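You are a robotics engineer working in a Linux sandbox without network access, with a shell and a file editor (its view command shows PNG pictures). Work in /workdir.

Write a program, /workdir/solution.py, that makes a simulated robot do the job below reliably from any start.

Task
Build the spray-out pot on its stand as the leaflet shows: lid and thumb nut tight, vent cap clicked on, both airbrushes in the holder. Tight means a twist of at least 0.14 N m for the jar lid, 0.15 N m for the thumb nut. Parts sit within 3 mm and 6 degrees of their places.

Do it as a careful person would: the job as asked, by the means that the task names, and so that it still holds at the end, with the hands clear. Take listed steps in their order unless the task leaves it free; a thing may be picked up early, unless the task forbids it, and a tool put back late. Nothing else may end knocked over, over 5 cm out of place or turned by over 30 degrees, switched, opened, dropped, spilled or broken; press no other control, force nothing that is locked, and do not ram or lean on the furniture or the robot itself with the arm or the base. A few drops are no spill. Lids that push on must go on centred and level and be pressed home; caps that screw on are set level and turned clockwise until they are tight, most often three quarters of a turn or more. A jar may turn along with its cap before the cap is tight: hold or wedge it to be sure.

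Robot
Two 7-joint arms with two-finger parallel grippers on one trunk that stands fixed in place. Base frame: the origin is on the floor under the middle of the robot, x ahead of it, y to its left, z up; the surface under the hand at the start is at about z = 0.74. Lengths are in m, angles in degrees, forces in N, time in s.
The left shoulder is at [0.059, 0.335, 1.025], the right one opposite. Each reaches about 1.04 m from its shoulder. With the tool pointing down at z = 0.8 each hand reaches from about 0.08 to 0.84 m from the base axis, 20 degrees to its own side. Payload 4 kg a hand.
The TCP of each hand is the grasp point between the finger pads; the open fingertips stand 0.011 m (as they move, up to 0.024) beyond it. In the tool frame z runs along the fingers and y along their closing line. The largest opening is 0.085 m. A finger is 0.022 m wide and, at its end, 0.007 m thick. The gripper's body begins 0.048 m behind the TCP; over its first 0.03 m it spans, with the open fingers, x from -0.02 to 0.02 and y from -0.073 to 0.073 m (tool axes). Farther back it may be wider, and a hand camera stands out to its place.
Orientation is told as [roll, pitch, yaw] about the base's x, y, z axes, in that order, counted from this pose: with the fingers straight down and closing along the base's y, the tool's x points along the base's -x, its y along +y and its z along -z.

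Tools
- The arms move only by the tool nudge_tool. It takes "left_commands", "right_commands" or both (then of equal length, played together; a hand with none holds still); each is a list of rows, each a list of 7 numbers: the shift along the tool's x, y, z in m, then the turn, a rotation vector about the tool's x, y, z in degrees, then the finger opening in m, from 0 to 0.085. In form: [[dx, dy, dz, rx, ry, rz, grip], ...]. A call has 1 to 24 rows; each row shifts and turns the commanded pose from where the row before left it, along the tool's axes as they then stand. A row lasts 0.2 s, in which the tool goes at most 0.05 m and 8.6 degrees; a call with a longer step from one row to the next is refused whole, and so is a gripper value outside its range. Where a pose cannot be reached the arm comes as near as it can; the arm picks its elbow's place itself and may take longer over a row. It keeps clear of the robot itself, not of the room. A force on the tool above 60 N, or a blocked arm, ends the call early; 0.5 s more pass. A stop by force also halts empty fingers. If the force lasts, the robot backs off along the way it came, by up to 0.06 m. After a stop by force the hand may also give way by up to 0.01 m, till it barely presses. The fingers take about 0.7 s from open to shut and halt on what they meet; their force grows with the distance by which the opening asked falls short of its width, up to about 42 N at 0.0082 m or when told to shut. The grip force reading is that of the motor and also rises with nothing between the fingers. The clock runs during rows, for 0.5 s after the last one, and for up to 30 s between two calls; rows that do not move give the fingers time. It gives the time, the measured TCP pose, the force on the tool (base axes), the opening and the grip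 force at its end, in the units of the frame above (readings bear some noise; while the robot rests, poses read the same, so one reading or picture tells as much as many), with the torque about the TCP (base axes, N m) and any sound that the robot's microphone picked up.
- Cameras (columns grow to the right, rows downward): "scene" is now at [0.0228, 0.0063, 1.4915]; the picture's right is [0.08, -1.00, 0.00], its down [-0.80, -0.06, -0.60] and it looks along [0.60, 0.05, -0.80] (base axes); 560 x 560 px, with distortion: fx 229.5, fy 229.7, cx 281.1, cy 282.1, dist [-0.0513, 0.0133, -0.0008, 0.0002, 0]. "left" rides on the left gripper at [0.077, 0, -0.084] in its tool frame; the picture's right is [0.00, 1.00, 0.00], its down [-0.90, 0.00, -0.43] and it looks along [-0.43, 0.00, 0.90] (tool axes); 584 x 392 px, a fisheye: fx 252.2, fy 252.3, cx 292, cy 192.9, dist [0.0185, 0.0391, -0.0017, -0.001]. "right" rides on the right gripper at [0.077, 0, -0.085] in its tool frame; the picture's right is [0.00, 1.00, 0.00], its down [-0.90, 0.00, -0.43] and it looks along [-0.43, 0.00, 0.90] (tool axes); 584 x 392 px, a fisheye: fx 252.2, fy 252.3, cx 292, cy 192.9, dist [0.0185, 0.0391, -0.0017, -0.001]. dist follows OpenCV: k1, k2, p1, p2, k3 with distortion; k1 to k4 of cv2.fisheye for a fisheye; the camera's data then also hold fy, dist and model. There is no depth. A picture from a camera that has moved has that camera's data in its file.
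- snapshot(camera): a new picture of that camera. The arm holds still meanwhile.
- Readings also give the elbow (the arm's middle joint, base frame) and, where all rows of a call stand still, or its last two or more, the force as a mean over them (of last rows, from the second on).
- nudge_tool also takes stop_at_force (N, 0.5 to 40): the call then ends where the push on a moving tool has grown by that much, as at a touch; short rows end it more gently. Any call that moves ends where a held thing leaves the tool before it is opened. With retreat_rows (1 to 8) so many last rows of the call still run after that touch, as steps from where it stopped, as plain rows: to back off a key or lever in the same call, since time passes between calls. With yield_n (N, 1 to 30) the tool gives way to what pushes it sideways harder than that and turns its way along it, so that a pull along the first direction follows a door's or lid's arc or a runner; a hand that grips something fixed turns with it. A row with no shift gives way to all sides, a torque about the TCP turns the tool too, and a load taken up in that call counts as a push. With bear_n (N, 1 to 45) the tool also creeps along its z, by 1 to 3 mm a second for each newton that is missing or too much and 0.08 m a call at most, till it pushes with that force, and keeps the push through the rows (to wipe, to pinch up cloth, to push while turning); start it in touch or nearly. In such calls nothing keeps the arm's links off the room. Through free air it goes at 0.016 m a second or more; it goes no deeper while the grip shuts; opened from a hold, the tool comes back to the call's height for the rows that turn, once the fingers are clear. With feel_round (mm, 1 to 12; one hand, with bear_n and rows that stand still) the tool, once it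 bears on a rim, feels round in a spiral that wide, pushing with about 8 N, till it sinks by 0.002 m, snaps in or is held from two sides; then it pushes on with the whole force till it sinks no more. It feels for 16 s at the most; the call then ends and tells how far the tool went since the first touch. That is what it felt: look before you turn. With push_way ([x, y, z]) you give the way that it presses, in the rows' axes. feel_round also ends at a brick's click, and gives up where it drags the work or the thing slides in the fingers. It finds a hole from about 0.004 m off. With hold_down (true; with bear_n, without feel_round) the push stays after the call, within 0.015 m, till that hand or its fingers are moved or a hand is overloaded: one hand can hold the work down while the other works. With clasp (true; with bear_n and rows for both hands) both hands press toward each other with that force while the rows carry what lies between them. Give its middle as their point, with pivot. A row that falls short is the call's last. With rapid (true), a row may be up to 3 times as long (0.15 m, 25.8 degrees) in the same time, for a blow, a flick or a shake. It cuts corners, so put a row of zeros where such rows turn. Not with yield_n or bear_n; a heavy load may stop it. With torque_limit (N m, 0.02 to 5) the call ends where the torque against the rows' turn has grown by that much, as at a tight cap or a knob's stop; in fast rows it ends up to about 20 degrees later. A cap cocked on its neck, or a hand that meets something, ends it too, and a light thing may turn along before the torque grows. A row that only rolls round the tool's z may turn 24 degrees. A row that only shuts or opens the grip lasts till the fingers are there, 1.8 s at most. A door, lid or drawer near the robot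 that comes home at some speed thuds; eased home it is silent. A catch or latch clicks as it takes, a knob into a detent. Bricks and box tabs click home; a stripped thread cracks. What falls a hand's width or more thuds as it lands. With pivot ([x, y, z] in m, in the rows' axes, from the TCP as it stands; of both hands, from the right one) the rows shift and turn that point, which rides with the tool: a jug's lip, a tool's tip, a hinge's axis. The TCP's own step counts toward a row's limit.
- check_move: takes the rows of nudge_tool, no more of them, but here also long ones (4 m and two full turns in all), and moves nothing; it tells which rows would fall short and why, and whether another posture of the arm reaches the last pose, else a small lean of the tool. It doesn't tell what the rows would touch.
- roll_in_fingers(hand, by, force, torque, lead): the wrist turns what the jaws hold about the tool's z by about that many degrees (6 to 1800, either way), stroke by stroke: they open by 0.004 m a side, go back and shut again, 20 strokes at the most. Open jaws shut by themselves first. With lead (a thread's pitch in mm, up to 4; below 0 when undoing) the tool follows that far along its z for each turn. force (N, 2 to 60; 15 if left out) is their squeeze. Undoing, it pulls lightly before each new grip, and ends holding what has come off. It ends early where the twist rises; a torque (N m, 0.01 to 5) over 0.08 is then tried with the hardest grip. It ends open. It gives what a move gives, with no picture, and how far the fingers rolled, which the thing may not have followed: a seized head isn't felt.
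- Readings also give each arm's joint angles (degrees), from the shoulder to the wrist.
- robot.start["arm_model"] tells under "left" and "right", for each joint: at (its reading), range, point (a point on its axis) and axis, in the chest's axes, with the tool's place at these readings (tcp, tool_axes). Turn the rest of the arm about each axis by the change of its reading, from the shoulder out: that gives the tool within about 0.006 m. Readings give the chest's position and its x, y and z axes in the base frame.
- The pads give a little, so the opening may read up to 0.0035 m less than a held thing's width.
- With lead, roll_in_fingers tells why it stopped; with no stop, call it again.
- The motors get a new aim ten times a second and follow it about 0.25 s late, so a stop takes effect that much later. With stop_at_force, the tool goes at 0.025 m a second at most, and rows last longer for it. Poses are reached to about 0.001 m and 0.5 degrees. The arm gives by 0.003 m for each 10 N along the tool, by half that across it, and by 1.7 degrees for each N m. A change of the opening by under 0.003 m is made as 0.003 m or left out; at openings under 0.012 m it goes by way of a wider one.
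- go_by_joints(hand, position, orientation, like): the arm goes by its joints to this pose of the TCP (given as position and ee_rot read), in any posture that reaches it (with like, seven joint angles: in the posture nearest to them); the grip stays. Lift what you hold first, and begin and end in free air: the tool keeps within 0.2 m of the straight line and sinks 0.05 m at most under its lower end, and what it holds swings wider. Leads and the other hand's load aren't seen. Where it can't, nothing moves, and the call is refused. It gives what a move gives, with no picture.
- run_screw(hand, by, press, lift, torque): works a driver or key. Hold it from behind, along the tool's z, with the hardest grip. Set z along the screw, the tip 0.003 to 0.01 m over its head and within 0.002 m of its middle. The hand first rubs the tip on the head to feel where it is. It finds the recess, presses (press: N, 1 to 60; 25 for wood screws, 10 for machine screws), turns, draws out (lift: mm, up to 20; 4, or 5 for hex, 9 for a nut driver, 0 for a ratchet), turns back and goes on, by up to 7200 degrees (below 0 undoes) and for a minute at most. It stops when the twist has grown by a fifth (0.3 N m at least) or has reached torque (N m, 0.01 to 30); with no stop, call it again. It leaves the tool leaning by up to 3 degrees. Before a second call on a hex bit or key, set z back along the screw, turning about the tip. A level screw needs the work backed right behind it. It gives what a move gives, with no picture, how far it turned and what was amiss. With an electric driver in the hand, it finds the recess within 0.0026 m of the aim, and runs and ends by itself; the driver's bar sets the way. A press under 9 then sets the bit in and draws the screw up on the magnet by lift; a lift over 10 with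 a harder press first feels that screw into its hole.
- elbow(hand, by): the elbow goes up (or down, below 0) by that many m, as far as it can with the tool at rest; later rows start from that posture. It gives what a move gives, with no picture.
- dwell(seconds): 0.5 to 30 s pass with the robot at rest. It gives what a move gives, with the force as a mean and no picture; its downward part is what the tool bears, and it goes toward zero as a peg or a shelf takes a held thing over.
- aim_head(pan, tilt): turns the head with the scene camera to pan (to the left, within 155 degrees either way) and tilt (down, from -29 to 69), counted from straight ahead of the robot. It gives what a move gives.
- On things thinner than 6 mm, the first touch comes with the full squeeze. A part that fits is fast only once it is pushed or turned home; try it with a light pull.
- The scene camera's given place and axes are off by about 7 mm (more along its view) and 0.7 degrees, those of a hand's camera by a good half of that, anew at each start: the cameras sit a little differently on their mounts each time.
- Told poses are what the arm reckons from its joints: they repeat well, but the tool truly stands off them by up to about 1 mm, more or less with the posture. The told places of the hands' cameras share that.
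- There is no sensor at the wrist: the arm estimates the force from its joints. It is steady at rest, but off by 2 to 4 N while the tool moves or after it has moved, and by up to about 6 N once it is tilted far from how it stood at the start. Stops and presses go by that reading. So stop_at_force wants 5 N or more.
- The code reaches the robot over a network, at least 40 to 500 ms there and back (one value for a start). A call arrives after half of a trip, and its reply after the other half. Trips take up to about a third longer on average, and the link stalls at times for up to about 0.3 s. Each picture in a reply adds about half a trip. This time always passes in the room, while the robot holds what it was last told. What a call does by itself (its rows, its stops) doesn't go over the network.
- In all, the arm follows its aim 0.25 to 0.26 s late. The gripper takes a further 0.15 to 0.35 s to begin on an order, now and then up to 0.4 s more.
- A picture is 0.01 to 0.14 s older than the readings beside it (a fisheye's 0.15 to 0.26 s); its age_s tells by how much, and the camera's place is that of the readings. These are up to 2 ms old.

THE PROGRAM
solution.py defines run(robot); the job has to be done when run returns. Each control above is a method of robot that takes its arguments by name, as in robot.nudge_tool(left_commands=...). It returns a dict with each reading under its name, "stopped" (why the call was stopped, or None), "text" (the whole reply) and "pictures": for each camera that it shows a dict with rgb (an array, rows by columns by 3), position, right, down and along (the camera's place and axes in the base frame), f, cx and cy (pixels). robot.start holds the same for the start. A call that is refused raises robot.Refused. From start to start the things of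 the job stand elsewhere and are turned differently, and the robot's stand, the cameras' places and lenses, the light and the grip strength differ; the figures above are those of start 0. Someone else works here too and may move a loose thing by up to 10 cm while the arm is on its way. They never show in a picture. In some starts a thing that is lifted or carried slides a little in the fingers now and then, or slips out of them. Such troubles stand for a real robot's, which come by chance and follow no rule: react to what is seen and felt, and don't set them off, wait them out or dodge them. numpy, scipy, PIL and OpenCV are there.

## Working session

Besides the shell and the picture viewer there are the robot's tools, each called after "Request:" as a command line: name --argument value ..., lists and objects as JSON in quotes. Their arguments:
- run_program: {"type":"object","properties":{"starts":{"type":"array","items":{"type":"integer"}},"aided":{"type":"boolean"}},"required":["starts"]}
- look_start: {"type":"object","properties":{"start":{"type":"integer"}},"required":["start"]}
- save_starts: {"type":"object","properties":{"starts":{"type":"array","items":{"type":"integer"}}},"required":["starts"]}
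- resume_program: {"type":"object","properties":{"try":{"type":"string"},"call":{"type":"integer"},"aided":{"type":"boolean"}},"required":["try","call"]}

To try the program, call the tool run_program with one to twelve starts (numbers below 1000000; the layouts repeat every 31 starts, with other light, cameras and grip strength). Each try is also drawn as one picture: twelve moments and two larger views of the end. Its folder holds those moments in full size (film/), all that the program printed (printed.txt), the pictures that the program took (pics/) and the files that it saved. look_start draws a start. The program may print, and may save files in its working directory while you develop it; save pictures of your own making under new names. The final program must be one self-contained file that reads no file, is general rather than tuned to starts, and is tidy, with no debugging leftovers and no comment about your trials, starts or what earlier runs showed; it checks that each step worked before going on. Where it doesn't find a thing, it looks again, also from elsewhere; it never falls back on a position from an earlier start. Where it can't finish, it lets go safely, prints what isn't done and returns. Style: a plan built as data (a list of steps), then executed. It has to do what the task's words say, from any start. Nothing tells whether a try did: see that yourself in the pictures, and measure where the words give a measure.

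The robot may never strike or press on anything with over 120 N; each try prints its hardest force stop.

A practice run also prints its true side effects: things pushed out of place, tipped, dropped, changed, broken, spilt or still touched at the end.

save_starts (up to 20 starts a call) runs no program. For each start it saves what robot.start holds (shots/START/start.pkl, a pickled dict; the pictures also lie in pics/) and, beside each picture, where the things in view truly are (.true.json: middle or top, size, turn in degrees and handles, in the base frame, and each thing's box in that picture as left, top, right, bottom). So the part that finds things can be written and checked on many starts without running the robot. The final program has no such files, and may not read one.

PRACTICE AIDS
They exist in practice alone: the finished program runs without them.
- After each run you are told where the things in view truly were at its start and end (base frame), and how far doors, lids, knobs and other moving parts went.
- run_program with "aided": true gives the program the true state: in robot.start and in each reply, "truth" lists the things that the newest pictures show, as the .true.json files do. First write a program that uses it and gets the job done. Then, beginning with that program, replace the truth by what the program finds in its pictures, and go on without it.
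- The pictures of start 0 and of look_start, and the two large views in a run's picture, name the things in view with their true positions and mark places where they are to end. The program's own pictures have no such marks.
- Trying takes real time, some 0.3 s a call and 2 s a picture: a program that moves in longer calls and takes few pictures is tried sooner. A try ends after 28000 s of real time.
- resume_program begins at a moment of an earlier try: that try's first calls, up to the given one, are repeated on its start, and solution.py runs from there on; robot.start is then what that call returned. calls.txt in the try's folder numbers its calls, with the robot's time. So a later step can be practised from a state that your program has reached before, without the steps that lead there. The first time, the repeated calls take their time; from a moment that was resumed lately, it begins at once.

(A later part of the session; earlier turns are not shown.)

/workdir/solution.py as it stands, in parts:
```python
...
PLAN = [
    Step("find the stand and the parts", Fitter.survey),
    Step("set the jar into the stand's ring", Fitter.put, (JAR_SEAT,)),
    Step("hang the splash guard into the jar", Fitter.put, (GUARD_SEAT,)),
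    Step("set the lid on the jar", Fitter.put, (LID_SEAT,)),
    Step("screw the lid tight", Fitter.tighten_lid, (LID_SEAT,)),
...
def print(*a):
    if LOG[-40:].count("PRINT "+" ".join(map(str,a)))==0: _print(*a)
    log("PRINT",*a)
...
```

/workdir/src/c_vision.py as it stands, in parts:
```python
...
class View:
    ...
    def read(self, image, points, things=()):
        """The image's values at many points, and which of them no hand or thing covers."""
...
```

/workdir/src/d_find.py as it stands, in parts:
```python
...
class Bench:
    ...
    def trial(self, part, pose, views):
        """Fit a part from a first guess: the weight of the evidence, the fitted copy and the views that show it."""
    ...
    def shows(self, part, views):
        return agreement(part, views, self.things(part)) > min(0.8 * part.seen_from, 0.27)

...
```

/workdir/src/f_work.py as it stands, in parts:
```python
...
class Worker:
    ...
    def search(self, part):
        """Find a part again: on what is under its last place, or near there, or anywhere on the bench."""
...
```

```bash
cd /workdir && cat dev/lg.sh; ls runs/042_start46202 | head -20; W=220 bash dev/lg.sh 042_start46202 2>/dev/null | grep -n -B14 -A6 "did not close" | cut -c1-220 | head -90
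```

```text
#!/bin/bash
# lg.sh RUN [from-step] [to-step]: compact log
awk -v a="${2:-0}" -v b="${3:-999}" '/^=====/{k=$2+0} k>=a&&k<=b' /workdir/runs/$1/log.txt | grep -v -e ' snap ' -e 'nudge . n[0-9]*  .*op [0-9.]* [0-9.]* $' -e '^   moved' -e "'stop_at_force': 9} .*op [0-9.]* [0-9.]* $" -e ^END -e ^STEP | sed -e 's/ T \[[^]]*\]//' -e 's/ postures.*//' | cut -c1-${W:-210}
calls.pkl
calls.txt
cases.pkl
ck.pkl
film
film.png
log.txt
pics
printed.txt
solution.py
127-TWIST thumb nut False proud -5.6
128-  #389 t855.3 roll_ r n0 {'by': 900, 'force': 40, 'torque': 0.19, 'lead': 1} [0.5643, -0.1573, 0.882] [0.1, -0.1, 76.0] F [1.3, 1.1, 0.8] op 0.0382 0.2 fingers rolled: 374.0 | strokes: 4 | stopped: the twist at the w
129-SHOWS ['twist'] thumb nut True [0.6, 0.62] [ 564.1 -157.   854.4] tilt 0.3 yaw -14.9 
130-TWIST thumb nut True proud -6.7
131-  #396 t867.5 roll_ r n0 {'by': 30, 'force': 40, 'torque': 0.42} [0.5643, -0.1565, 0.8819] [0.0, 0.2, 75.1] F [0.1, 0.1, 0.2] op 0.0394 0.1 fingers rolled: 30.0 | strokes: 1
132-SHOWS ['twist'] thumb nut True [0.61, 0.59] [ 564.1 -156.9  854.6] tilt 0.3 yaw -45.3 
133-TWIST thumb nut False proud -6.5
134-  #403 t886.0 roll_ r n0 {'by': 20, 'force': 40, 'torque': 0.19} [0.5645, -0.1567, 0.8817] [-0.1, -0.3, 75.1] F [-1.7, 1.0, -1.2] op 0.0382 0.1 fingers rolled: 2.0 | strokes: 2 | stopped: the twist at the wrist rose 
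135-SHOWS ['twist'] thumb nut True [0.6, 0.63] [ 564.2 -156.9  854.6] tilt 0.3 yaw -47.4 
136-TWIST thumb nut True proud -6.5
137-===== 12 408 t 890.2
138-CHOOSE first airbrush right cost 3.7 open 0.045 take-tilt 1 give-tilt 51 tool [-33.9  16.   38.4]
139-CHOOSE first airbrush right cost 2.8 open 0.045 take-tilt 1 give-tilt 51 tool [-33.9  16.   38.4]
140-SHOWS ['pick'] first airbrush True [0.55] [ 456.2 -351.7  752.8] tilt 51.0 yaw -123.7 
141:PRINT set the first airbrush into the holder: the fingers did not close on the first airbrush
142-  #421 t913.0 nudge r n10 {'stop_at_force': 15} [0.4556, -0.3158, 0.8388] [-0.5, 0.0, 139.2] F [-0.2, 0.3, 1.2] op 0.0121 0.1 
143-FIND first airbrush True [ 456.  -350.8  751. ] tilt 97.4 yaw -123.5 [np.float64(0.59), np.float64(0.54), np.float64(0.34)]  1.8s
144-CHOOSE first airbrush None 0.2s
145-CHOOSE first airbrush right cost 5.6 open 0.035 take-tilt 8 give-tilt 100 tool [-31.3  17.6  22.1]
146-SHOWS ['pick'] first airbrush True [0.61] [ 455.7 -351.   751.1] tilt 97.4 yaw -123.7 
147-SHOWS ['insert'] first airbrush True [0.54, 0.62] [ 566.5 -117.9  904.5] tilt 0.5 yaw 58.9 
--
153-SHOWS ['check'] first airbrush True [0.66, 0.7] [ 563.5 -116.   873.9] tilt 3.0 yaw 58.8 
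154-CHECK first airbrush False [-1.3 -0.9 -0.7]
155-CHOOSE first airbrush right cost 1.2 open 0.034 take-tilt 3 give-tilt 0 tool [ 4.   0.  15.1]
156-SHOWS ['pick'] first airbrush True [0.67] [ 563.5 -116.2  874.2] tilt 3.0 yaw 58.9 
157-SHOWS ['insert'] first airbrush True [0.62, 0.74] [ 564.4 -114.7  903. ] tilt 0.3 yaw -0.5 
158-  #500 t1034.6 nudge r n15 {'stop_at_force': 6} [0.57, -0.1158, 0.8893] [-0.1, -0.1, 179.5] F [1.1, 2.9, 3.7] op 0.0121 33.4 
159-INSERTED first airbrush proud -3.5
160-SHOWS ['check'] first airbrush True [0.55, 0.72] [ 565.1 -115.9  873. ] tilt 2.6 yaw 0.4 
161-   JUMP first airbrush [-1.4  0.6  2. ] [-0.1 -2.4  1.1] 0.9s
162-CHECK first airbrush True [-0.1 -0.8 -1.6]
163-===== 13 508 t 1043.7
164-CHOOSE second airbrush right cost 2.3 open 0.045 take-tilt 6 give-tilt 51 tool [-33.9 -16.   38.4]
165-CHOOSE second airbrush right cost 2.3 open 0.045 take-tilt 6 give-tilt 51 tool [-33.9 -16.   38.4]
166-SHOWS ['pick'] second airbrush True [0.51] [ 572.9 -431.2  752.1] tilt 48.7 yaw 33.1 
167:PRINT set the second airbrush into the holder: the fingers did not close on the second airbrush
168-  #521 t1067.6 nudge r n10 {'stop_at_force': 15} [0.5337, -0.4352, 0.8352] [-6.1, -1.1, 129.9] F [0.4, -1.2, -1.0] op 0.0121 0.1 
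169-FIND second airbrush True [ 572.8 -430.9  751.7] tilt 90.8 yaw 32.8 [np.float64(0.59), np.float64(0.52), np.float64(0.36)]  2.0s
170-CHOOSE second airbrush None 0.9s
171-CHOOSE second airbrush right cost 4.3 open 0.035 take-tilt 1 give-tilt 90 tool [-31.8  17.9  25.2]
172-  #541 t1104.8 elbow r n0 {'by': 0.021} [0.5598, -0.4696, 0.8053] [0.0, 1.0, -66.1] F [-0.4, 2.2, 0.8] op 0.0347 0.1 
173-SHOWS ['pick'] second airbrush True [0.63] [ 572.8 -430.9  751.8] tilt 90.7 yaw 32.9 
```

```bash
cd /workdir && cat src/f_work.py
```

```text
# ---------------------------------------------------------------- moving, looking, picking up

SURVEY = [((0.08, 0.05), 0, -15, 0.22), ((0.15, 0.22), 20, 0, 0.25), ((-0.03, 0.26), 60, 22, 0.27),
          ((-0.06, 0.07), 115, 15, 0.25), ((-0.02, 0.14), 180, 5, 0.25)]
TRAVEL_MARGIN = 0.015
DRAG_LENGTH = 0.045


@dataclass
class Move:
    """How a part gets from where it is to a target."""
    cost: float
    arm: Arm
    grasp: Grasp
    opening: float
    target: np.ndarray


def standoff(part, grasp):
    """How far the hand has to back away for its fingers to be well clear of the part."""
    return fingertip(0.012) - apply(inverse(grasp), part.shape.corners)[:, 2].min() + 0.018


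class Worker:
    """The robot at the bench."""

    def __init__(self, robot):
        self.robot, self.bench = robot, Bench()
        self.arms, self.used_places = [Arm(robot, name) for name in HANDS], []

    def other(self, arm):
        return self.arms[arm is self.arms[0]]

    def carrier(self, part):
        return next((arm for arm in self.arms if arm.load is part), None)

    def room(self, arm, pose):
        """Clearance of a hand and its load from all else."""
        body, obstacles = arm.body(pose), self.bench.obstacles(arm.load) + self.other(arm).body()
        return min(clearance(body, obstacles), self.bench.height(body))

    def route(self, arm, start, goal):
        """The lowest clear way between two poses: the share of the wanted room that it has, and its poses."""
        def room(pose):
            posture = arm.posture(pose)
            in_reach = posture.possible and posture.slack > 0 and 7 < posture.roll < 353
            return self.room(arm, pose) if in_reach else -1

        ends, best = (start, goal), (0.0, [])
        far = norm((goal - start)[:2, 3]) > 0.04 or gap(*ends)[1] > 25
        for level in (0, 0.045, 0.07, 0.095, 0.12, 0.145, 0.17, 0.2, 0.24, 0.28)[far:]:
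            lifts = [level + TABLE_HEIGHT - min(thing.skin[:, 2].min() for thing in arm.body(end)) for end in ends]
            up, over = (arm.drawn_in(shifted(end, Z * lift)) if lift > 0.004 else end for end, lift in zip(ends, lifts))
            legs = [(straight(start, up, 0.02) * (up is not start), room(start)),
                    (arm.sweep(up, over, 0.02, 12), 1 if far else min(map(room, ends))),
                    (straight(over, goal, 0.02) * (over is not goal), room(goal))]
            share = min((room(pose) + np.clip(2 * MM - tight, 0, 4 * MM))
                        / np.clip(0.85 * tight, 1.7 * MM, TRAVEL_MARGIN) for leg, tight in legs for pose in leg)
            if share > best[0]:
                best = min(share, 1), [up] * (up is not start) + arm.sweep(up, over) + [goal] * (over is not goal)
            if share >= 1:
                break
        return best

    def steer(self, arm, goal):
        """Take the hand to a pose. If need be, the other hand makes room, or the way leads past home."""
        (share, poses), other = self.route(arm, arm.aim, goal), self.other(arm)
        if share < 0.6 and not other.load:
            room, away = self.route(other, other.aim, other.home)
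            if room > max(share, 0.3):
                other.cruise(away)
                share, poses = self.route(arm, arm.aim, goal)
        if share < 0.6:
            (out, there), (back, onward) = self.route(arm, arm.aim, arm.home), self.route(arm, arm.home, goal)
            if min(out, back) > share:
                share, poses = min(out, back), there + onward
        if share < 0.3:
            arm.shunned.append(goal)
            raise Trouble(f"the {arm.name} hand has no clear way")
        arm.cruise(poses)

    def untangle(self, arm):
        """Bring an arm that has got into an odd posture back into its usual one. Tells whether it had to."""
        tangled = arm.tangled
        if tangled:
            self.back_off(arm)
            arm.go(arm.drawn_in(shifted(arm.aim, Z * (arm.home - arm.aim)[2, 3])))
            arm.unfold()
        return tangled

    def travel(self, arm, goal):
        goal = arm.drawn_in(goal)
        self.untangle(arm)
        self.steer(arm, goal)
        if self.untangle(arm):
            self.steer(arm, goal)

    def park(self, arm):
        if gap(arm.aim, arm.home)[0] > 0.01:
            self.travel(arm, arm.home)

    def look(self, arm, register=True):
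        arm.rest()
        picture = self.robot.snapshot(camera=arm.name)["pictures"][arm.name]
        view = View(picture, arm, arm.opening, self.other(arm).body()[:1])
        if register:
            self.bench.balance(view)
            self.bench.register(view)
            arm.believe(view.tool)
        return view

    def vantage(self, thing, arms, earlier=(), elevation=45, distance=0.17):
        """The arm and the pose, if any, for a picture of a thing from another side than the earlier views."""
        options, centre = [], thing.centre
        for arm, pose in itertools.product(arms, viewpoints()):
            eye, pose = apply(pose, CAMERA[:3, 3]), shifted(pose, centre)
            apart = arm.side * (apply(pose, -WRIST * Z) - apply(self.other(arm).aim, -WRIST * Z))[1]
            cost = arm.strain(pose) if apart > 0.2 else math.inf
            if cost < math.inf:
                cost += abs(90 - angle(eye, Z) - elevation) / 20 + abs(norm(eye) - distance) / 0.06
                cost += angle(pose[:3, 2], -Z) / 40 + norm((pose - arm.aim)[:3, 3]) / 0.3
                cost += abs(arm.posture(pose).roll - arm.posture(arm.aim).roll) / 150
                cost += sum(max(65 - angle(eye, view.pose[:3, 3] - centre), 0) / 15 for view in earlier)
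                options.append((cost, arm, pose))
        best, points = (math.inf, None, None), thing.skin[::3]
        for cost, arm, pose in sorted(options, key=lambda option: option[0]):
            if cost >= best[0]:
                break
            eye, other = apply(pose, CAMERA[:3, 3]), self.other(arm)
            cost += 6 * (1 - in_sight(points, eye, self.bench.things(thing) + other.body()[:1]).mean())
            if cost < best[0] and self.room(arm, pose) > 0.025 and self.bench.height(arm.body(pose)) > 0.045:
                at_work = [other.body(shifted(backed(other.aim, back), lift * Z))[0]
                           for back in (0, 0.06) for lift in (-0.03, 0.03)]
                if clearance(arm.body(pose), at_work) > 0.02:
                    best = cost, arm, pose
        return best[1:] if best[1] else None

    def look_at(self, thing, earlier=(), elevation=45, distance=0.17):
        vantage = self.vantage(thing, self.arms, earlier, elevation, distance)
        if not vantage:
            raise Trouble(f"there is no view of the {thing.name}")
        self.travel(*vantage)
        return self.look(vantage[0])

    def both_views(self, arm, part):
        """A picture from a hand that is over a part, and one from the side with the other hand."""
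        views, other = [self.look(arm)], self.other(arm)
        ahead = apply(inverse(other.aim @ CAMERA), part.centre)
        open_view = in_sight(part.skin, apply(other.aim, CAMERA[:3, 3]), self.bench.things(part)).mean() > 0.5
        in_place = other.load or (norm(ahead) < 0.23 and angle(ahead, Z) < 32 and open_view)
        vantage = None if in_place else self.vantage(part, [other], views, elevation=30)
        if vantage:
            self.travel(*vantage)
        return views + [self.look(other)]

    def tour(self, register):
        """Pictures of the whole board from many sides, with each hand."""
        views = []
        for arm in self.arms:
            self.park(self.other(arm))
            for (x, y), yaw, pitch, distance in SURVEY:
                target = apply(self.bench.board.pose, (x, y * arm.side, 0))
                wanted = turn(Z, yaw * arm.side) @ turn(Y, pitch) @ DOWN
                for lean in range(0, 60, 2):
                    rot = turn(np.cross(target - arm.shoulder, Z), lean) @ wanted
                    pose = frame(target - rot @ apply(CAMERA, distance * Z), rot)
                    while pose[2, 3] < TABLE_HEIGHT + 0.145 or self.room(arm, pose) < 0.02:
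                        pose = shifted(pose, 0.005 * Z)
                    if arm.posture(pose).reach < 0.715:
                        break
                if arm.strain(pose) < math.inf:
                    self.travel(arm, pose)
                    views.append(self.look(arm, register))
        return views

    def survey(self):
        """Find the board, calibrate the hands' cameras on it and find the parts."""
        bench, views = self.bench, []
        for arm in self.arms:
            arm.unfold()
        for x, y in ((0.5, 0.2), (0.4, 0.4), (0.6, 0.15)):
            for arm in self.arms:
                arm.go(frame((x, y * arm.side, TABLE_HEIGHT + 0.28), turn(Z, 20 * arm.side) @ DOWN))
                views.append(self.look(arm, register=False))
            if bench.find_board(views):
                break
        else:
            raise Trouble("the board with the stand is not to be seen")
        for view in views:
            bench.balance(view)
        bench.find_leaflet(views)
        bench.parts["post"].pose = bench.board.pose @ frame(POST_STORE)
        views += self.tour(register=False)
        if not bench.calibrate(views):
            raise Trouble("the pictures of the stand do not agree")
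        bench.find_leaflet(views)
        for part in bench.parts.values():
            bench.find(part, views)

    def search(self, part):
        """Find a part again: on what is under its last place, or near there, or anywhere on the bench."""
        bench, part.support = self.bench, None
        if part.pose is not None:
            while min(clearance([part], bench.obstacles(part)), bench.height([part])) > 2 * MM:
                part.pose = shifted(part.pose, -2 * MM * Z)
            views = []
            for elevation, distance in ((70, 0.26), (50, 0.21), (50, 0.21), (40, 0.21)):
                views.append(self.look_at(part, views, elevation, distance))
            if bench.find(part, views):
                return
            bench.track(part, views, leeway(3, 4), leeway(10, 30))
            if agreement(part, views, bench.things(part)) > part.seen_from:
                part.doubtful = False
                return
        part.pose = None
        views = self.tour(register=True)
        for loose in bench.parts.values():
            if loose.support is None and (loose.doubtful or not bench.shows(loose, views)):
                bench.find(loose, views)
        if part.doubtful:
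            raise Trouble(f"the {part.name} is not to be seen")

    def locate(self, part):
        """Clear up any doubt about where a part is, putting it down first if it is held."""
        if part.doubtful and self.carrier(part):
            self.set_aside(part)
        if part.doubtful:
            self.search(part)

    def choose(self, part, grips, targets, lean=100):
        """The best way to take a part to one of the targets, the hand leaning there by no more than lean.
        A small part is best held so that no finger hides it from the other hand's side."""
        bench, carrier = self.bench, self.carrier(part)
        options = [(0, carrier, Grasp(inverse(carrier.hold), carrier.width, 0))] if carrier else []
        for arm, grasp in itertools.product(self.arms * (not carrier), list(grasps(grips))):
            take = part.pose @ grasp.tool
            if take[2, 2] < -0.3:
                cost = grasp.cost + max(arm.strain(take), arm.strain(backed(take, 0.05))) + angle(take[:3, 2], -Z) / 40
                options.append((cost + max(-arm.side * (take[1, 3] + targets[0][1, 3]), -0.1) / 0.2, arm, grasp))
        best, obstacles = Move(math.inf, None, None, 0, None), bench.obstacles(part)
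        hiding = 0.8 * float(ramp(part.shape.radius, 0.04, 0.02))

        def crowding(arm, grasp, poses, spare):
            hands = [arm.body(pose, grasp.width + spare)[0] for pose in poses]
            fits = bench.height(hands[:1]) > 0.4 * MM
            room = clearance(hands, obstacles) if fits else 0
            return 4 * float(ramp(room, 0.012, 0)) ** 2 if room > 1.2 * MM else math.inf

        for cost, arm, grasp in sorted(options, key=lambda option: option[0]):
            if cost >= best.cost:
                break
            gives = [target @ grasp.tool for target in targets]
            strains = [max(arm.strain(give), arm.strain(shifted(give, 0.04 * Z))) + angle(give[:3, 2], -Z) / 60
                       if angle(give[:3, 2], -Z) <= lean else math.inf for give in gives]
            if cost + min(strains) >= best.cost:
                continue
            take, extra, opening = part.pose @ grasp.tool, 0, 0
            if not carrier:
                clear = [clearance(arm.body(take, grasp.width + spare * MM)[:1], [part]) > least * MM
                         for spare, least in ((3, -0.3), (12, -0.3), (24, 2.5))]
                if not all(clear[:2]):
                    continue
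                spares = (0.022, 0.012) if clear[2] else (0.012,)
                approach = [backed(take, back) for back in (0, 0.025, 0.05)]
                extra, opening = min((crowding(arm, grasp, approach, spare) + (0.022 - spare) / 0.012,
                                      grasp.width + spare) for spare in spares)
            roll = arm.posture(take).roll
            cost += extra + abs(roll - arm.posture(arm.aim).roll) / 300
            costs = [cost + strain + abs(arm.posture(give).roll - roll) / 200 + hiding * abs(give[1, 1])
                     for strain, give in zip(strains, gives)]
            for k in np.argsort(costs):
                if costs[k] >= best.cost:
                    break
                total = costs[k] + 0.5 * crowding(arm, grasp, [gives[k], backed(gives[k], 0.04)], 0.012)
                if total < best.cost:
                    best = Move(total, arm, grasp, opening, targets[k])
        return best if best.arm else None

    def pick(self, part, move):
        """Look at the part from just over it, close on it and lift it."""
        arm, bench, grasp = move.arm, self.bench, move.grasp
        self.park(self.other(arm))
        if arm.load is part:
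            return
        arm.jaws(move.opening)
        self.travel(arm, backed(part.pose @ grasp.tool, standoff(part, grasp.tool)))
        view, before = self.look(arm), part.pose
        bench.follow(part, [view], leeway((4, 4, 0.2), (0.3, 0.3, 4)), COARSE + FINE)
        if not bench.shows(part, [view]) or gap(before, part.pose)[0] > 0.005:
            part.pose, part.doubtful = before, True
            raise Trouble(f"the {part.name} is no longer where it was")
        take = part.pose @ grasp.tool
        arm.go(backed(take, standoff(part, grasp.tool) - 0.012))
        if arm.touch(take, 9) and gap(arm.aim, take)[0] > 0.003:
            part.doubtful = True
            raise Trouble(f"the fingers met something on their way to the {part.name}")
        arm.grip(part, grasp.width)
        arm.hold = inverse(grasp.tool)
        lift = 0.02
        while lift < 0.06 and clearance(arm.body(shifted(arm.aim, lift * Z))[1:], bench.obstacles(part)) < 0.006:
            lift += 0.008
        arm.go(shifted(arm.aim, lift * Z), step=0.008)

    def release(self, arm):
        part, arm.load = arm.load, None
        arm.jaws(arm.opening + 0.012)
        arm.go(self.way_out(arm, standoff(part, inverse(arm.hold))), step=0.012)

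    def free_places(self, part, avoid):
        """Roomy places on the board that are not far from a part, not tried yet, and handy for the nearer arm."""
        bench = self.bench
        arm = self.carrier(part) or min(self.arms, key=lambda a: norm(a.shoulder - part.centre))
        places = apply(bench.board.pose, grid(BOARD_LOW + 0.035, BOARD_HIGH - 0.035, 0.02).reshape(-1, 3))
        skin = np.vstack([thing.skin for thing in bench.obstacles(part) + list(avoid)])
        room = np.linalg.norm((places[:, None] - skin)[..., :2], axis=2).min(1)
        room[bench.stand.distance(places + 0.005 * Z) < 0] = 0
        strain = [arm.strain(frame(place + 0.08 * Z, turn(Z, 180) @ DOWN)) for place in places]
        cost = 9 * ramp(room, part.shape.radius + 0.06, 0) + strain + np.linalg.norm(places - part.centre, axis=1) / 0.2
        chosen = list(self.used_places)
        for _ in range(3):
            chosen.append(places[np.argmin(cost + sum(3 * (np.linalg.norm(places - p, axis=1) < 0.1) for p in chosen))])
        return chosen[-3:]

    def resting_poses(self, part, avoid):
        """Sets of poses in which a part could be put down, the best first. For awkward holds, the later
        sets are just over the board, and the last ones have the hand upright."""
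        bench, places, carrier = self.bench, self.free_places(part, avoid), self.carrier(part)
        yield [bench.board.pose @ store for store in part.stores if not part.doubtful]
        for lift, rest, place in itertools.product((0, 0.01), part.rests, places):
            spin = 360 if abs(rest[2, 2]) > 0.99 or part.shape is BRUSH else part.period % 360 or 60
            attitudes = [turn(Z, a) @ rest @ turn(Z, b) for a in range(0, 360, 30) for b in range(0, 360, spin)]
            yield [shifted(bench.lowered(part.shape, rot, place), lift * Z)
                   for rot in attitudes if abs(rot[0, 2]) < 0.55 or lift]
        for lift, place in itertools.product((0, 0.01, 0.02, 0.06), places if carrier else []):
            attitudes = [turn(Z, yaw) @ DOWN @ carrier.hold[:3, :3] for yaw in range(0, 360, 30)]
            yield [shifted(bench.lowered(part.shape, rot, place), lift * Z) for rot in attitudes]

    def set_aside(self, part, avoid=()):
        """Put a part on a free place of the board, upright if that can be done, to take it anew from there."""
        bench = self.bench
        for targets in self.resting_poses(part, avoid) if len(self.used_places) < 12 else []:
            targets = [t for t in targets if clearance([part.at(t)], bench.things(part, bench.board)) > 0.005]
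            move = self.choose(part, part.grips + part.rough_grips, targets) if targets else None
            if move:
                break
        else:
            if not self.carrier(part):
                self.drag(part)
            raise Trouble(f"the {part.name} cannot be taken to a better place")
        self.pick(part, move)
        arm, give = move.arm, move.target @ move.grasp.tool
        self.travel(arm, shifted(give, (0.035 + part.doubtful * part.shape.radius) * Z))
        arm.touch(shifted(give, -(bench.height(arm.body(give)) + 0.006) * Z), 6, 0.003)
        part.doubtful = True
        self.used_places.append(part.centre)
        self.release(arm)

    def drag(self, part):
        """Set the shut fingertips on a part that has no room for a grasp, and draw it into the open."""
        obstacles, top = self.bench.obstacles(part), part.centre
        while part.distance(top[None])[0] < 0:
            top = top + 0.5 * MM * Z

        def rooms(thing, way):
            return np.array([clearance([thing.at(shifted(thing.pose, share * way))], obstacles)
                             for share in np.linspace(0, 1, 5)])

        ways = [DRAG_LENGTH * turn(Z, yaw) @ X for yaw in range(0, 360, 15)]
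        way = max(ways, key=lambda way: rooms(part, way).mean() + 3 * rooms(part, way).min()
                  + min(self.bench.height([part.at(shifted(part.pose, way))]), 0))
        touches = [grasp.tool for grasp in grasps([Grip(0, 0, pitches=(0, 45, -45, 60), base=frame(top))])]
        options = [(arm.strain(pose) + arm.strain(shifted(pose, way)) + angle(pose[:3, 2], -Z) / 30, arm, pose)
                   for arm, pose in itertools.product(self.arms, touches)]
        for cost, arm, pose in sorted(options, key=lambda option: option[0]):
            hand = arm.body(pose, 0)[0]
            if cost < math.inf and min(*rooms(hand, way), *rooms(hand, -0.04 * pose[:3, 2])) > 1.5 * MM:
                self.park(self.other(arm))
                arm.jaws(0)
                self.travel(arm, backed(pose, 0.04))
                part.pose, part.doubtful = shifted(part.pose, way), True
                arm.touch(backed(pose, -0.005), 6, 0.003)
                arm.bear(straight(arm.aim, shifted(arm.aim, way), 0.003), 8, stop_at_force=14)
                arm.go(self.way_out(arm, 0.04), step=0.012)
                return

    def way_out(self, arm, distance):
        """The roomiest place this far back from where a hand is: along its fingers, upwards, or in between."""
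        def room(way):
            rooms = [self.room(arm, shifted(arm.aim, share * distance * way)) for share in np.linspace(0.1, 1, 10)]
            return np.mean(np.minimum(rooms, TRAVEL_MARGIN) + 9 * np.minimum(rooms, 2 * MM))

        back = -arm.aim[:3, 2]
        ways = [unit(back + rise * Z) for rise in (0, 0.2, 0.5, 1, 2)] + [Z]
        return arm.drawn_in(shifted(arm.aim, distance * max(ways, key=room)))

    def back_off(self, arm):
        """Give way to whatever presses on a hand, and feel its way out into the clear."""
        if norm(arm.force) > 12:
            arm.touch(shifted(arm.aim, 0.02 * unit(arm.force)), 15)
        room, goal = self.room(arm, arm.aim), self.way_out(arm, 0.045)
        if room < min(0.012, self.room(arm, goal)):
            arm.touch(goal, 15)

    def recover(self):
        """Bring both hands into the clear, keeping hold of loose parts only, and look for the stand if need be."""
        for arm in sorted(self.arms, key=lambda a: -a.aim[2, 3]):
            arm.rest()
            arm.believe(arm.pose)
            if arm.load and arm.load.support:
                self.release(arm)
            if not arm.load and arm.asked == 0:
                arm.jaws(arm.opening + 0.012)
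            if self.bench.board.pose is not None:
                self.back_off(arm)
        if self.bench.stand_moved:
            self.bench.find_stand(self.tour(register=False))
```

```bash
cd /workdir && rm -rf src_bak4 && cp -r src src_bak4 && cat src/*.py > solution.py && python3 -c "import solution; print(len(solution.PLAN))" && awk 'length>120' solution.py | wc -l && (python3 -m pyflakes solution.py 2>&1 | head); grep -n -i -E "open\(|pickle|truth|imwrite|\.save|debug|TODO|trial|start [0-9]" solution.py; sed -n 1,40p solution.py; md5sum solution.py; python3 -c "
import random
random.seed(5)
used={37200,38100,39000,39900,40801,41701,42624,43512,44413,45298,46202,47105}
print(sorted(u%31 for u in used))
L=list(range(31)); random.shuffle(L)
L.sort(key=lambda l: l in {u%31 for u in used})
S=[31*random.randint(2000,30000)+l for l in L]
print(S[:12],S[12:24],S[24:])"
```

```text
16
0
python3.13: No module named pyflakes
857:    def trial(self, part, pose, views):
888:        trials = [self.trial(part, self.board.pose @ store, views) for store in part.stores]
890:        if not any(trial[0] > part.seen_from for trial in trials):
896:                trials += [self.trial(part, pose, views) for pose in self.guesses(part, rest, points[cell], direction)]
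897:        score, copy, views = max(trials, key=lambda trial: trial[0], default=(0, None, []))
import functools
import itertools
import math
from dataclasses import dataclass, field, replace
from typing import NamedTuple

import cv2
import numpy as np
from scipy.linalg import block_diag
from scipy.spatial.transform import Rotation

MM = 0.001
X, Y, Z = np.eye(3)
HANDS = ("left", "right")


# ---------------------------------------------------------------- poses

def unit(v):
    v = np.asarray(v, float)
    return v / (np.linalg.norm(v, axis=-1, keepdims=True) + 1e-12)


def norm(v):
    return float(np.linalg.norm(v))


def turn(axis, degrees):
    return cv2.Rodrigues(unit(axis) * math.radians(degrees))[0]


def rotvec(rot):
    """Rotation vector of a matrix, in degrees."""
    return Rotation.from_matrix(rot).as_rotvec(degrees=True)


def angle(a, b):
    return math.degrees(math.atan2(norm(np.cross(a, b)), float(np.dot(a, b))))


7bc38600ea3e2218ef2088defb56165e  solution.py
[0, 1, 2, 3, 5, 6, 7, 12, 16, 19, 21, 30]
[224103, 835961, 871744, 135077, 202966, 689705, 689210, 513885, 190707, 196336, 63825, 67408] [274773, 847847, 280882, 230479, 231116, 355872, 380595, 264029, 609760, 750553, 697599, 270040] [246515, 763535, 261982, 451274, 365490, 83902, 428904]
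```

```bash
cd /workdir && grep -n -B1 -A8 "def trial" src/d_find.py && grep -n "candidate" src/*.py; head -3 src/a_geom.py; python3 - <<'E'
import re
p='/workdir/src/d_find.py'
s=open(p).read()
s=s.replace('def trial(','def fitted(').replace('self.trial(','self.fitted(')
s=re.sub(r'\btrials\b','matches',s); s=re.sub(r'\btrial\b','match',s)
print([l for l in s.splitlines() if re.search(r'\b(fitted|matches|match)\b',l)])
print([l for l in s.splitlines() if len(l)>120])
E
grep -n -w -E "fitted|matches|match" src/*.py | grep -v '"""'
```

```text
168-
169:    def trial(self, part, pose, views):
170-        """Fit a part from a first guess: the weight of the evidence, the fitted copy and the views that show it."""
171-        copy, others = part.at(pose), self.things(part)
172-        views = self.best_views(copy, views, others)
173-        if len(views) < 2:
174-            return 0.0, copy, views
175-        height = self.height([copy])
176-        fit({copy: leeway((8, 8, 1.5), (4, 4, 15))}, views, others)
177-        overlaps = any(other.distance(copy.centre[None])[0] < 0 for other in others)
import functools
import itertools
import math
['    """The pose on the board\'s level, if any, at which some weighted areas best match the wood\'s warm colour."""', '    """The one of these poses, turned about the thing\'s axis, in which its telltale matches best."""', '    def fitted(self, part, pose, views):', '        """Fit a part from a first guess: the weight of the evidence, the fitted copy and the views that show it."""', '        matches = [self.fitted(part, self.board.pose @ store, views) for store in part.stores]', '        if not any(match[0] > part.seen_from for match in matches):', '                matches += [self.fitted(part, pose, views) for pose in self.guesses(part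, rest, points[cell], direction)]', '        score, copy, views = max(matches, key=lambda match: match[0], default=(0, None, []))', '        """A thing has moved from the pose before: what is fitted on it has moved with it."""']
['                matches += [self.fitted(part, pose, views) for pose in self.guesses(part, rest, points[cell], direction)]']
src/b_parts.py:4:# A part's origin is the middle of its foot and z is up as it is fitted. An airbrush's origin is
src/b_parts.py:97:    counts as seen from this agreement on. It is fitted with one of its grips; the rough grips only do
src/c_vision.py:147:    def match(self, reach, by_colour):
src/c_vision.py:169:        _, _, offsets, weights = self.match(2, False)
src/c_vision.py:229:            points, across, offsets, weights = trace.match(reach, by_colour)
```

```bash
cd /workdir && grep -n -w -E "weigh|finds|found" src/d_find.py | grep -v '"""'; python3 - <<'E'
import re
p='/workdir/src/d_find.py'
s=open(p).read()
if 'def trial(' in s:
    assert 'def weigh(' not in s and not re.search(r'\bleads?\b', s)
    s=s.replace('def trial(','def weigh(').replace('self.trial(','self.weigh(')
    s=re.sub(r'\btrials\b','leads',s); s=re.sub(r'\btrial\b','lead',s)
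    open(p,'w').write(s)
p='/workdir/src/a_geom.py'
s=open(p).read()
if not s.startswith('"""'):
    s='''"""Build the spray-out pot on its stand, as the leaflet shows.

The hand cameras find the stand and the parts by fitting models of their shapes to the pictures. The job
itself is PLAN, at the end of this file: a list of steps, each checked by sight, touch or sound before the next.
"""
'''+s
    open(p,'w').write(s)
E
cat src/*.py > solution.py && python3 -c "import solution" && awk 'length>120' solution.py | wc -l; diff <(cat src_bak4/*.py) solution.py; md5sum solution.py
```

```text
0
0a1,5
> """Build the spray-out pot on its stand, as the leaflet shows.
> 
> The hand cameras find the stand and the parts by fitting models of their shapes to the pictures. The job
> itself is PLAN, at the end of this file: a list of steps, each checked by sight, touch or sound before the next.
> """
857c862
<     def trial(self, part, pose, views):
---
>     def weigh(self, part, pose, views):
888c893
<         trials = [self.trial(part, self.board.pose @ store, views) for store in part.stores]
---
>         leads = [self.weigh(part, self.board.pose @ store, views) for store in part.stores]
890c895
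<         if not any(trial[0] > part.seen_from for trial in trials):
---
>         if not any(lead[0] > part.seen_from for lead in leads):
896,897c901,902
<                 trials += [self.trial(part, pose, views) for pose in self.guesses(part, rest, points[cell], direction)]
<         score, copy, views = max(trials, key=lambda trial: trial[0], default=(0, None, []))
---
>                 leads += [self.weigh(part, pose, views) for pose in self.guesses(part, rest, points[cell], direction)]
>         score, copy, views = max(leads, key=lambda lead: lead[0], default=(0, None, []))
2fba2a73cb2a3c786d8f84acd8e5d8dd  solution.py
```

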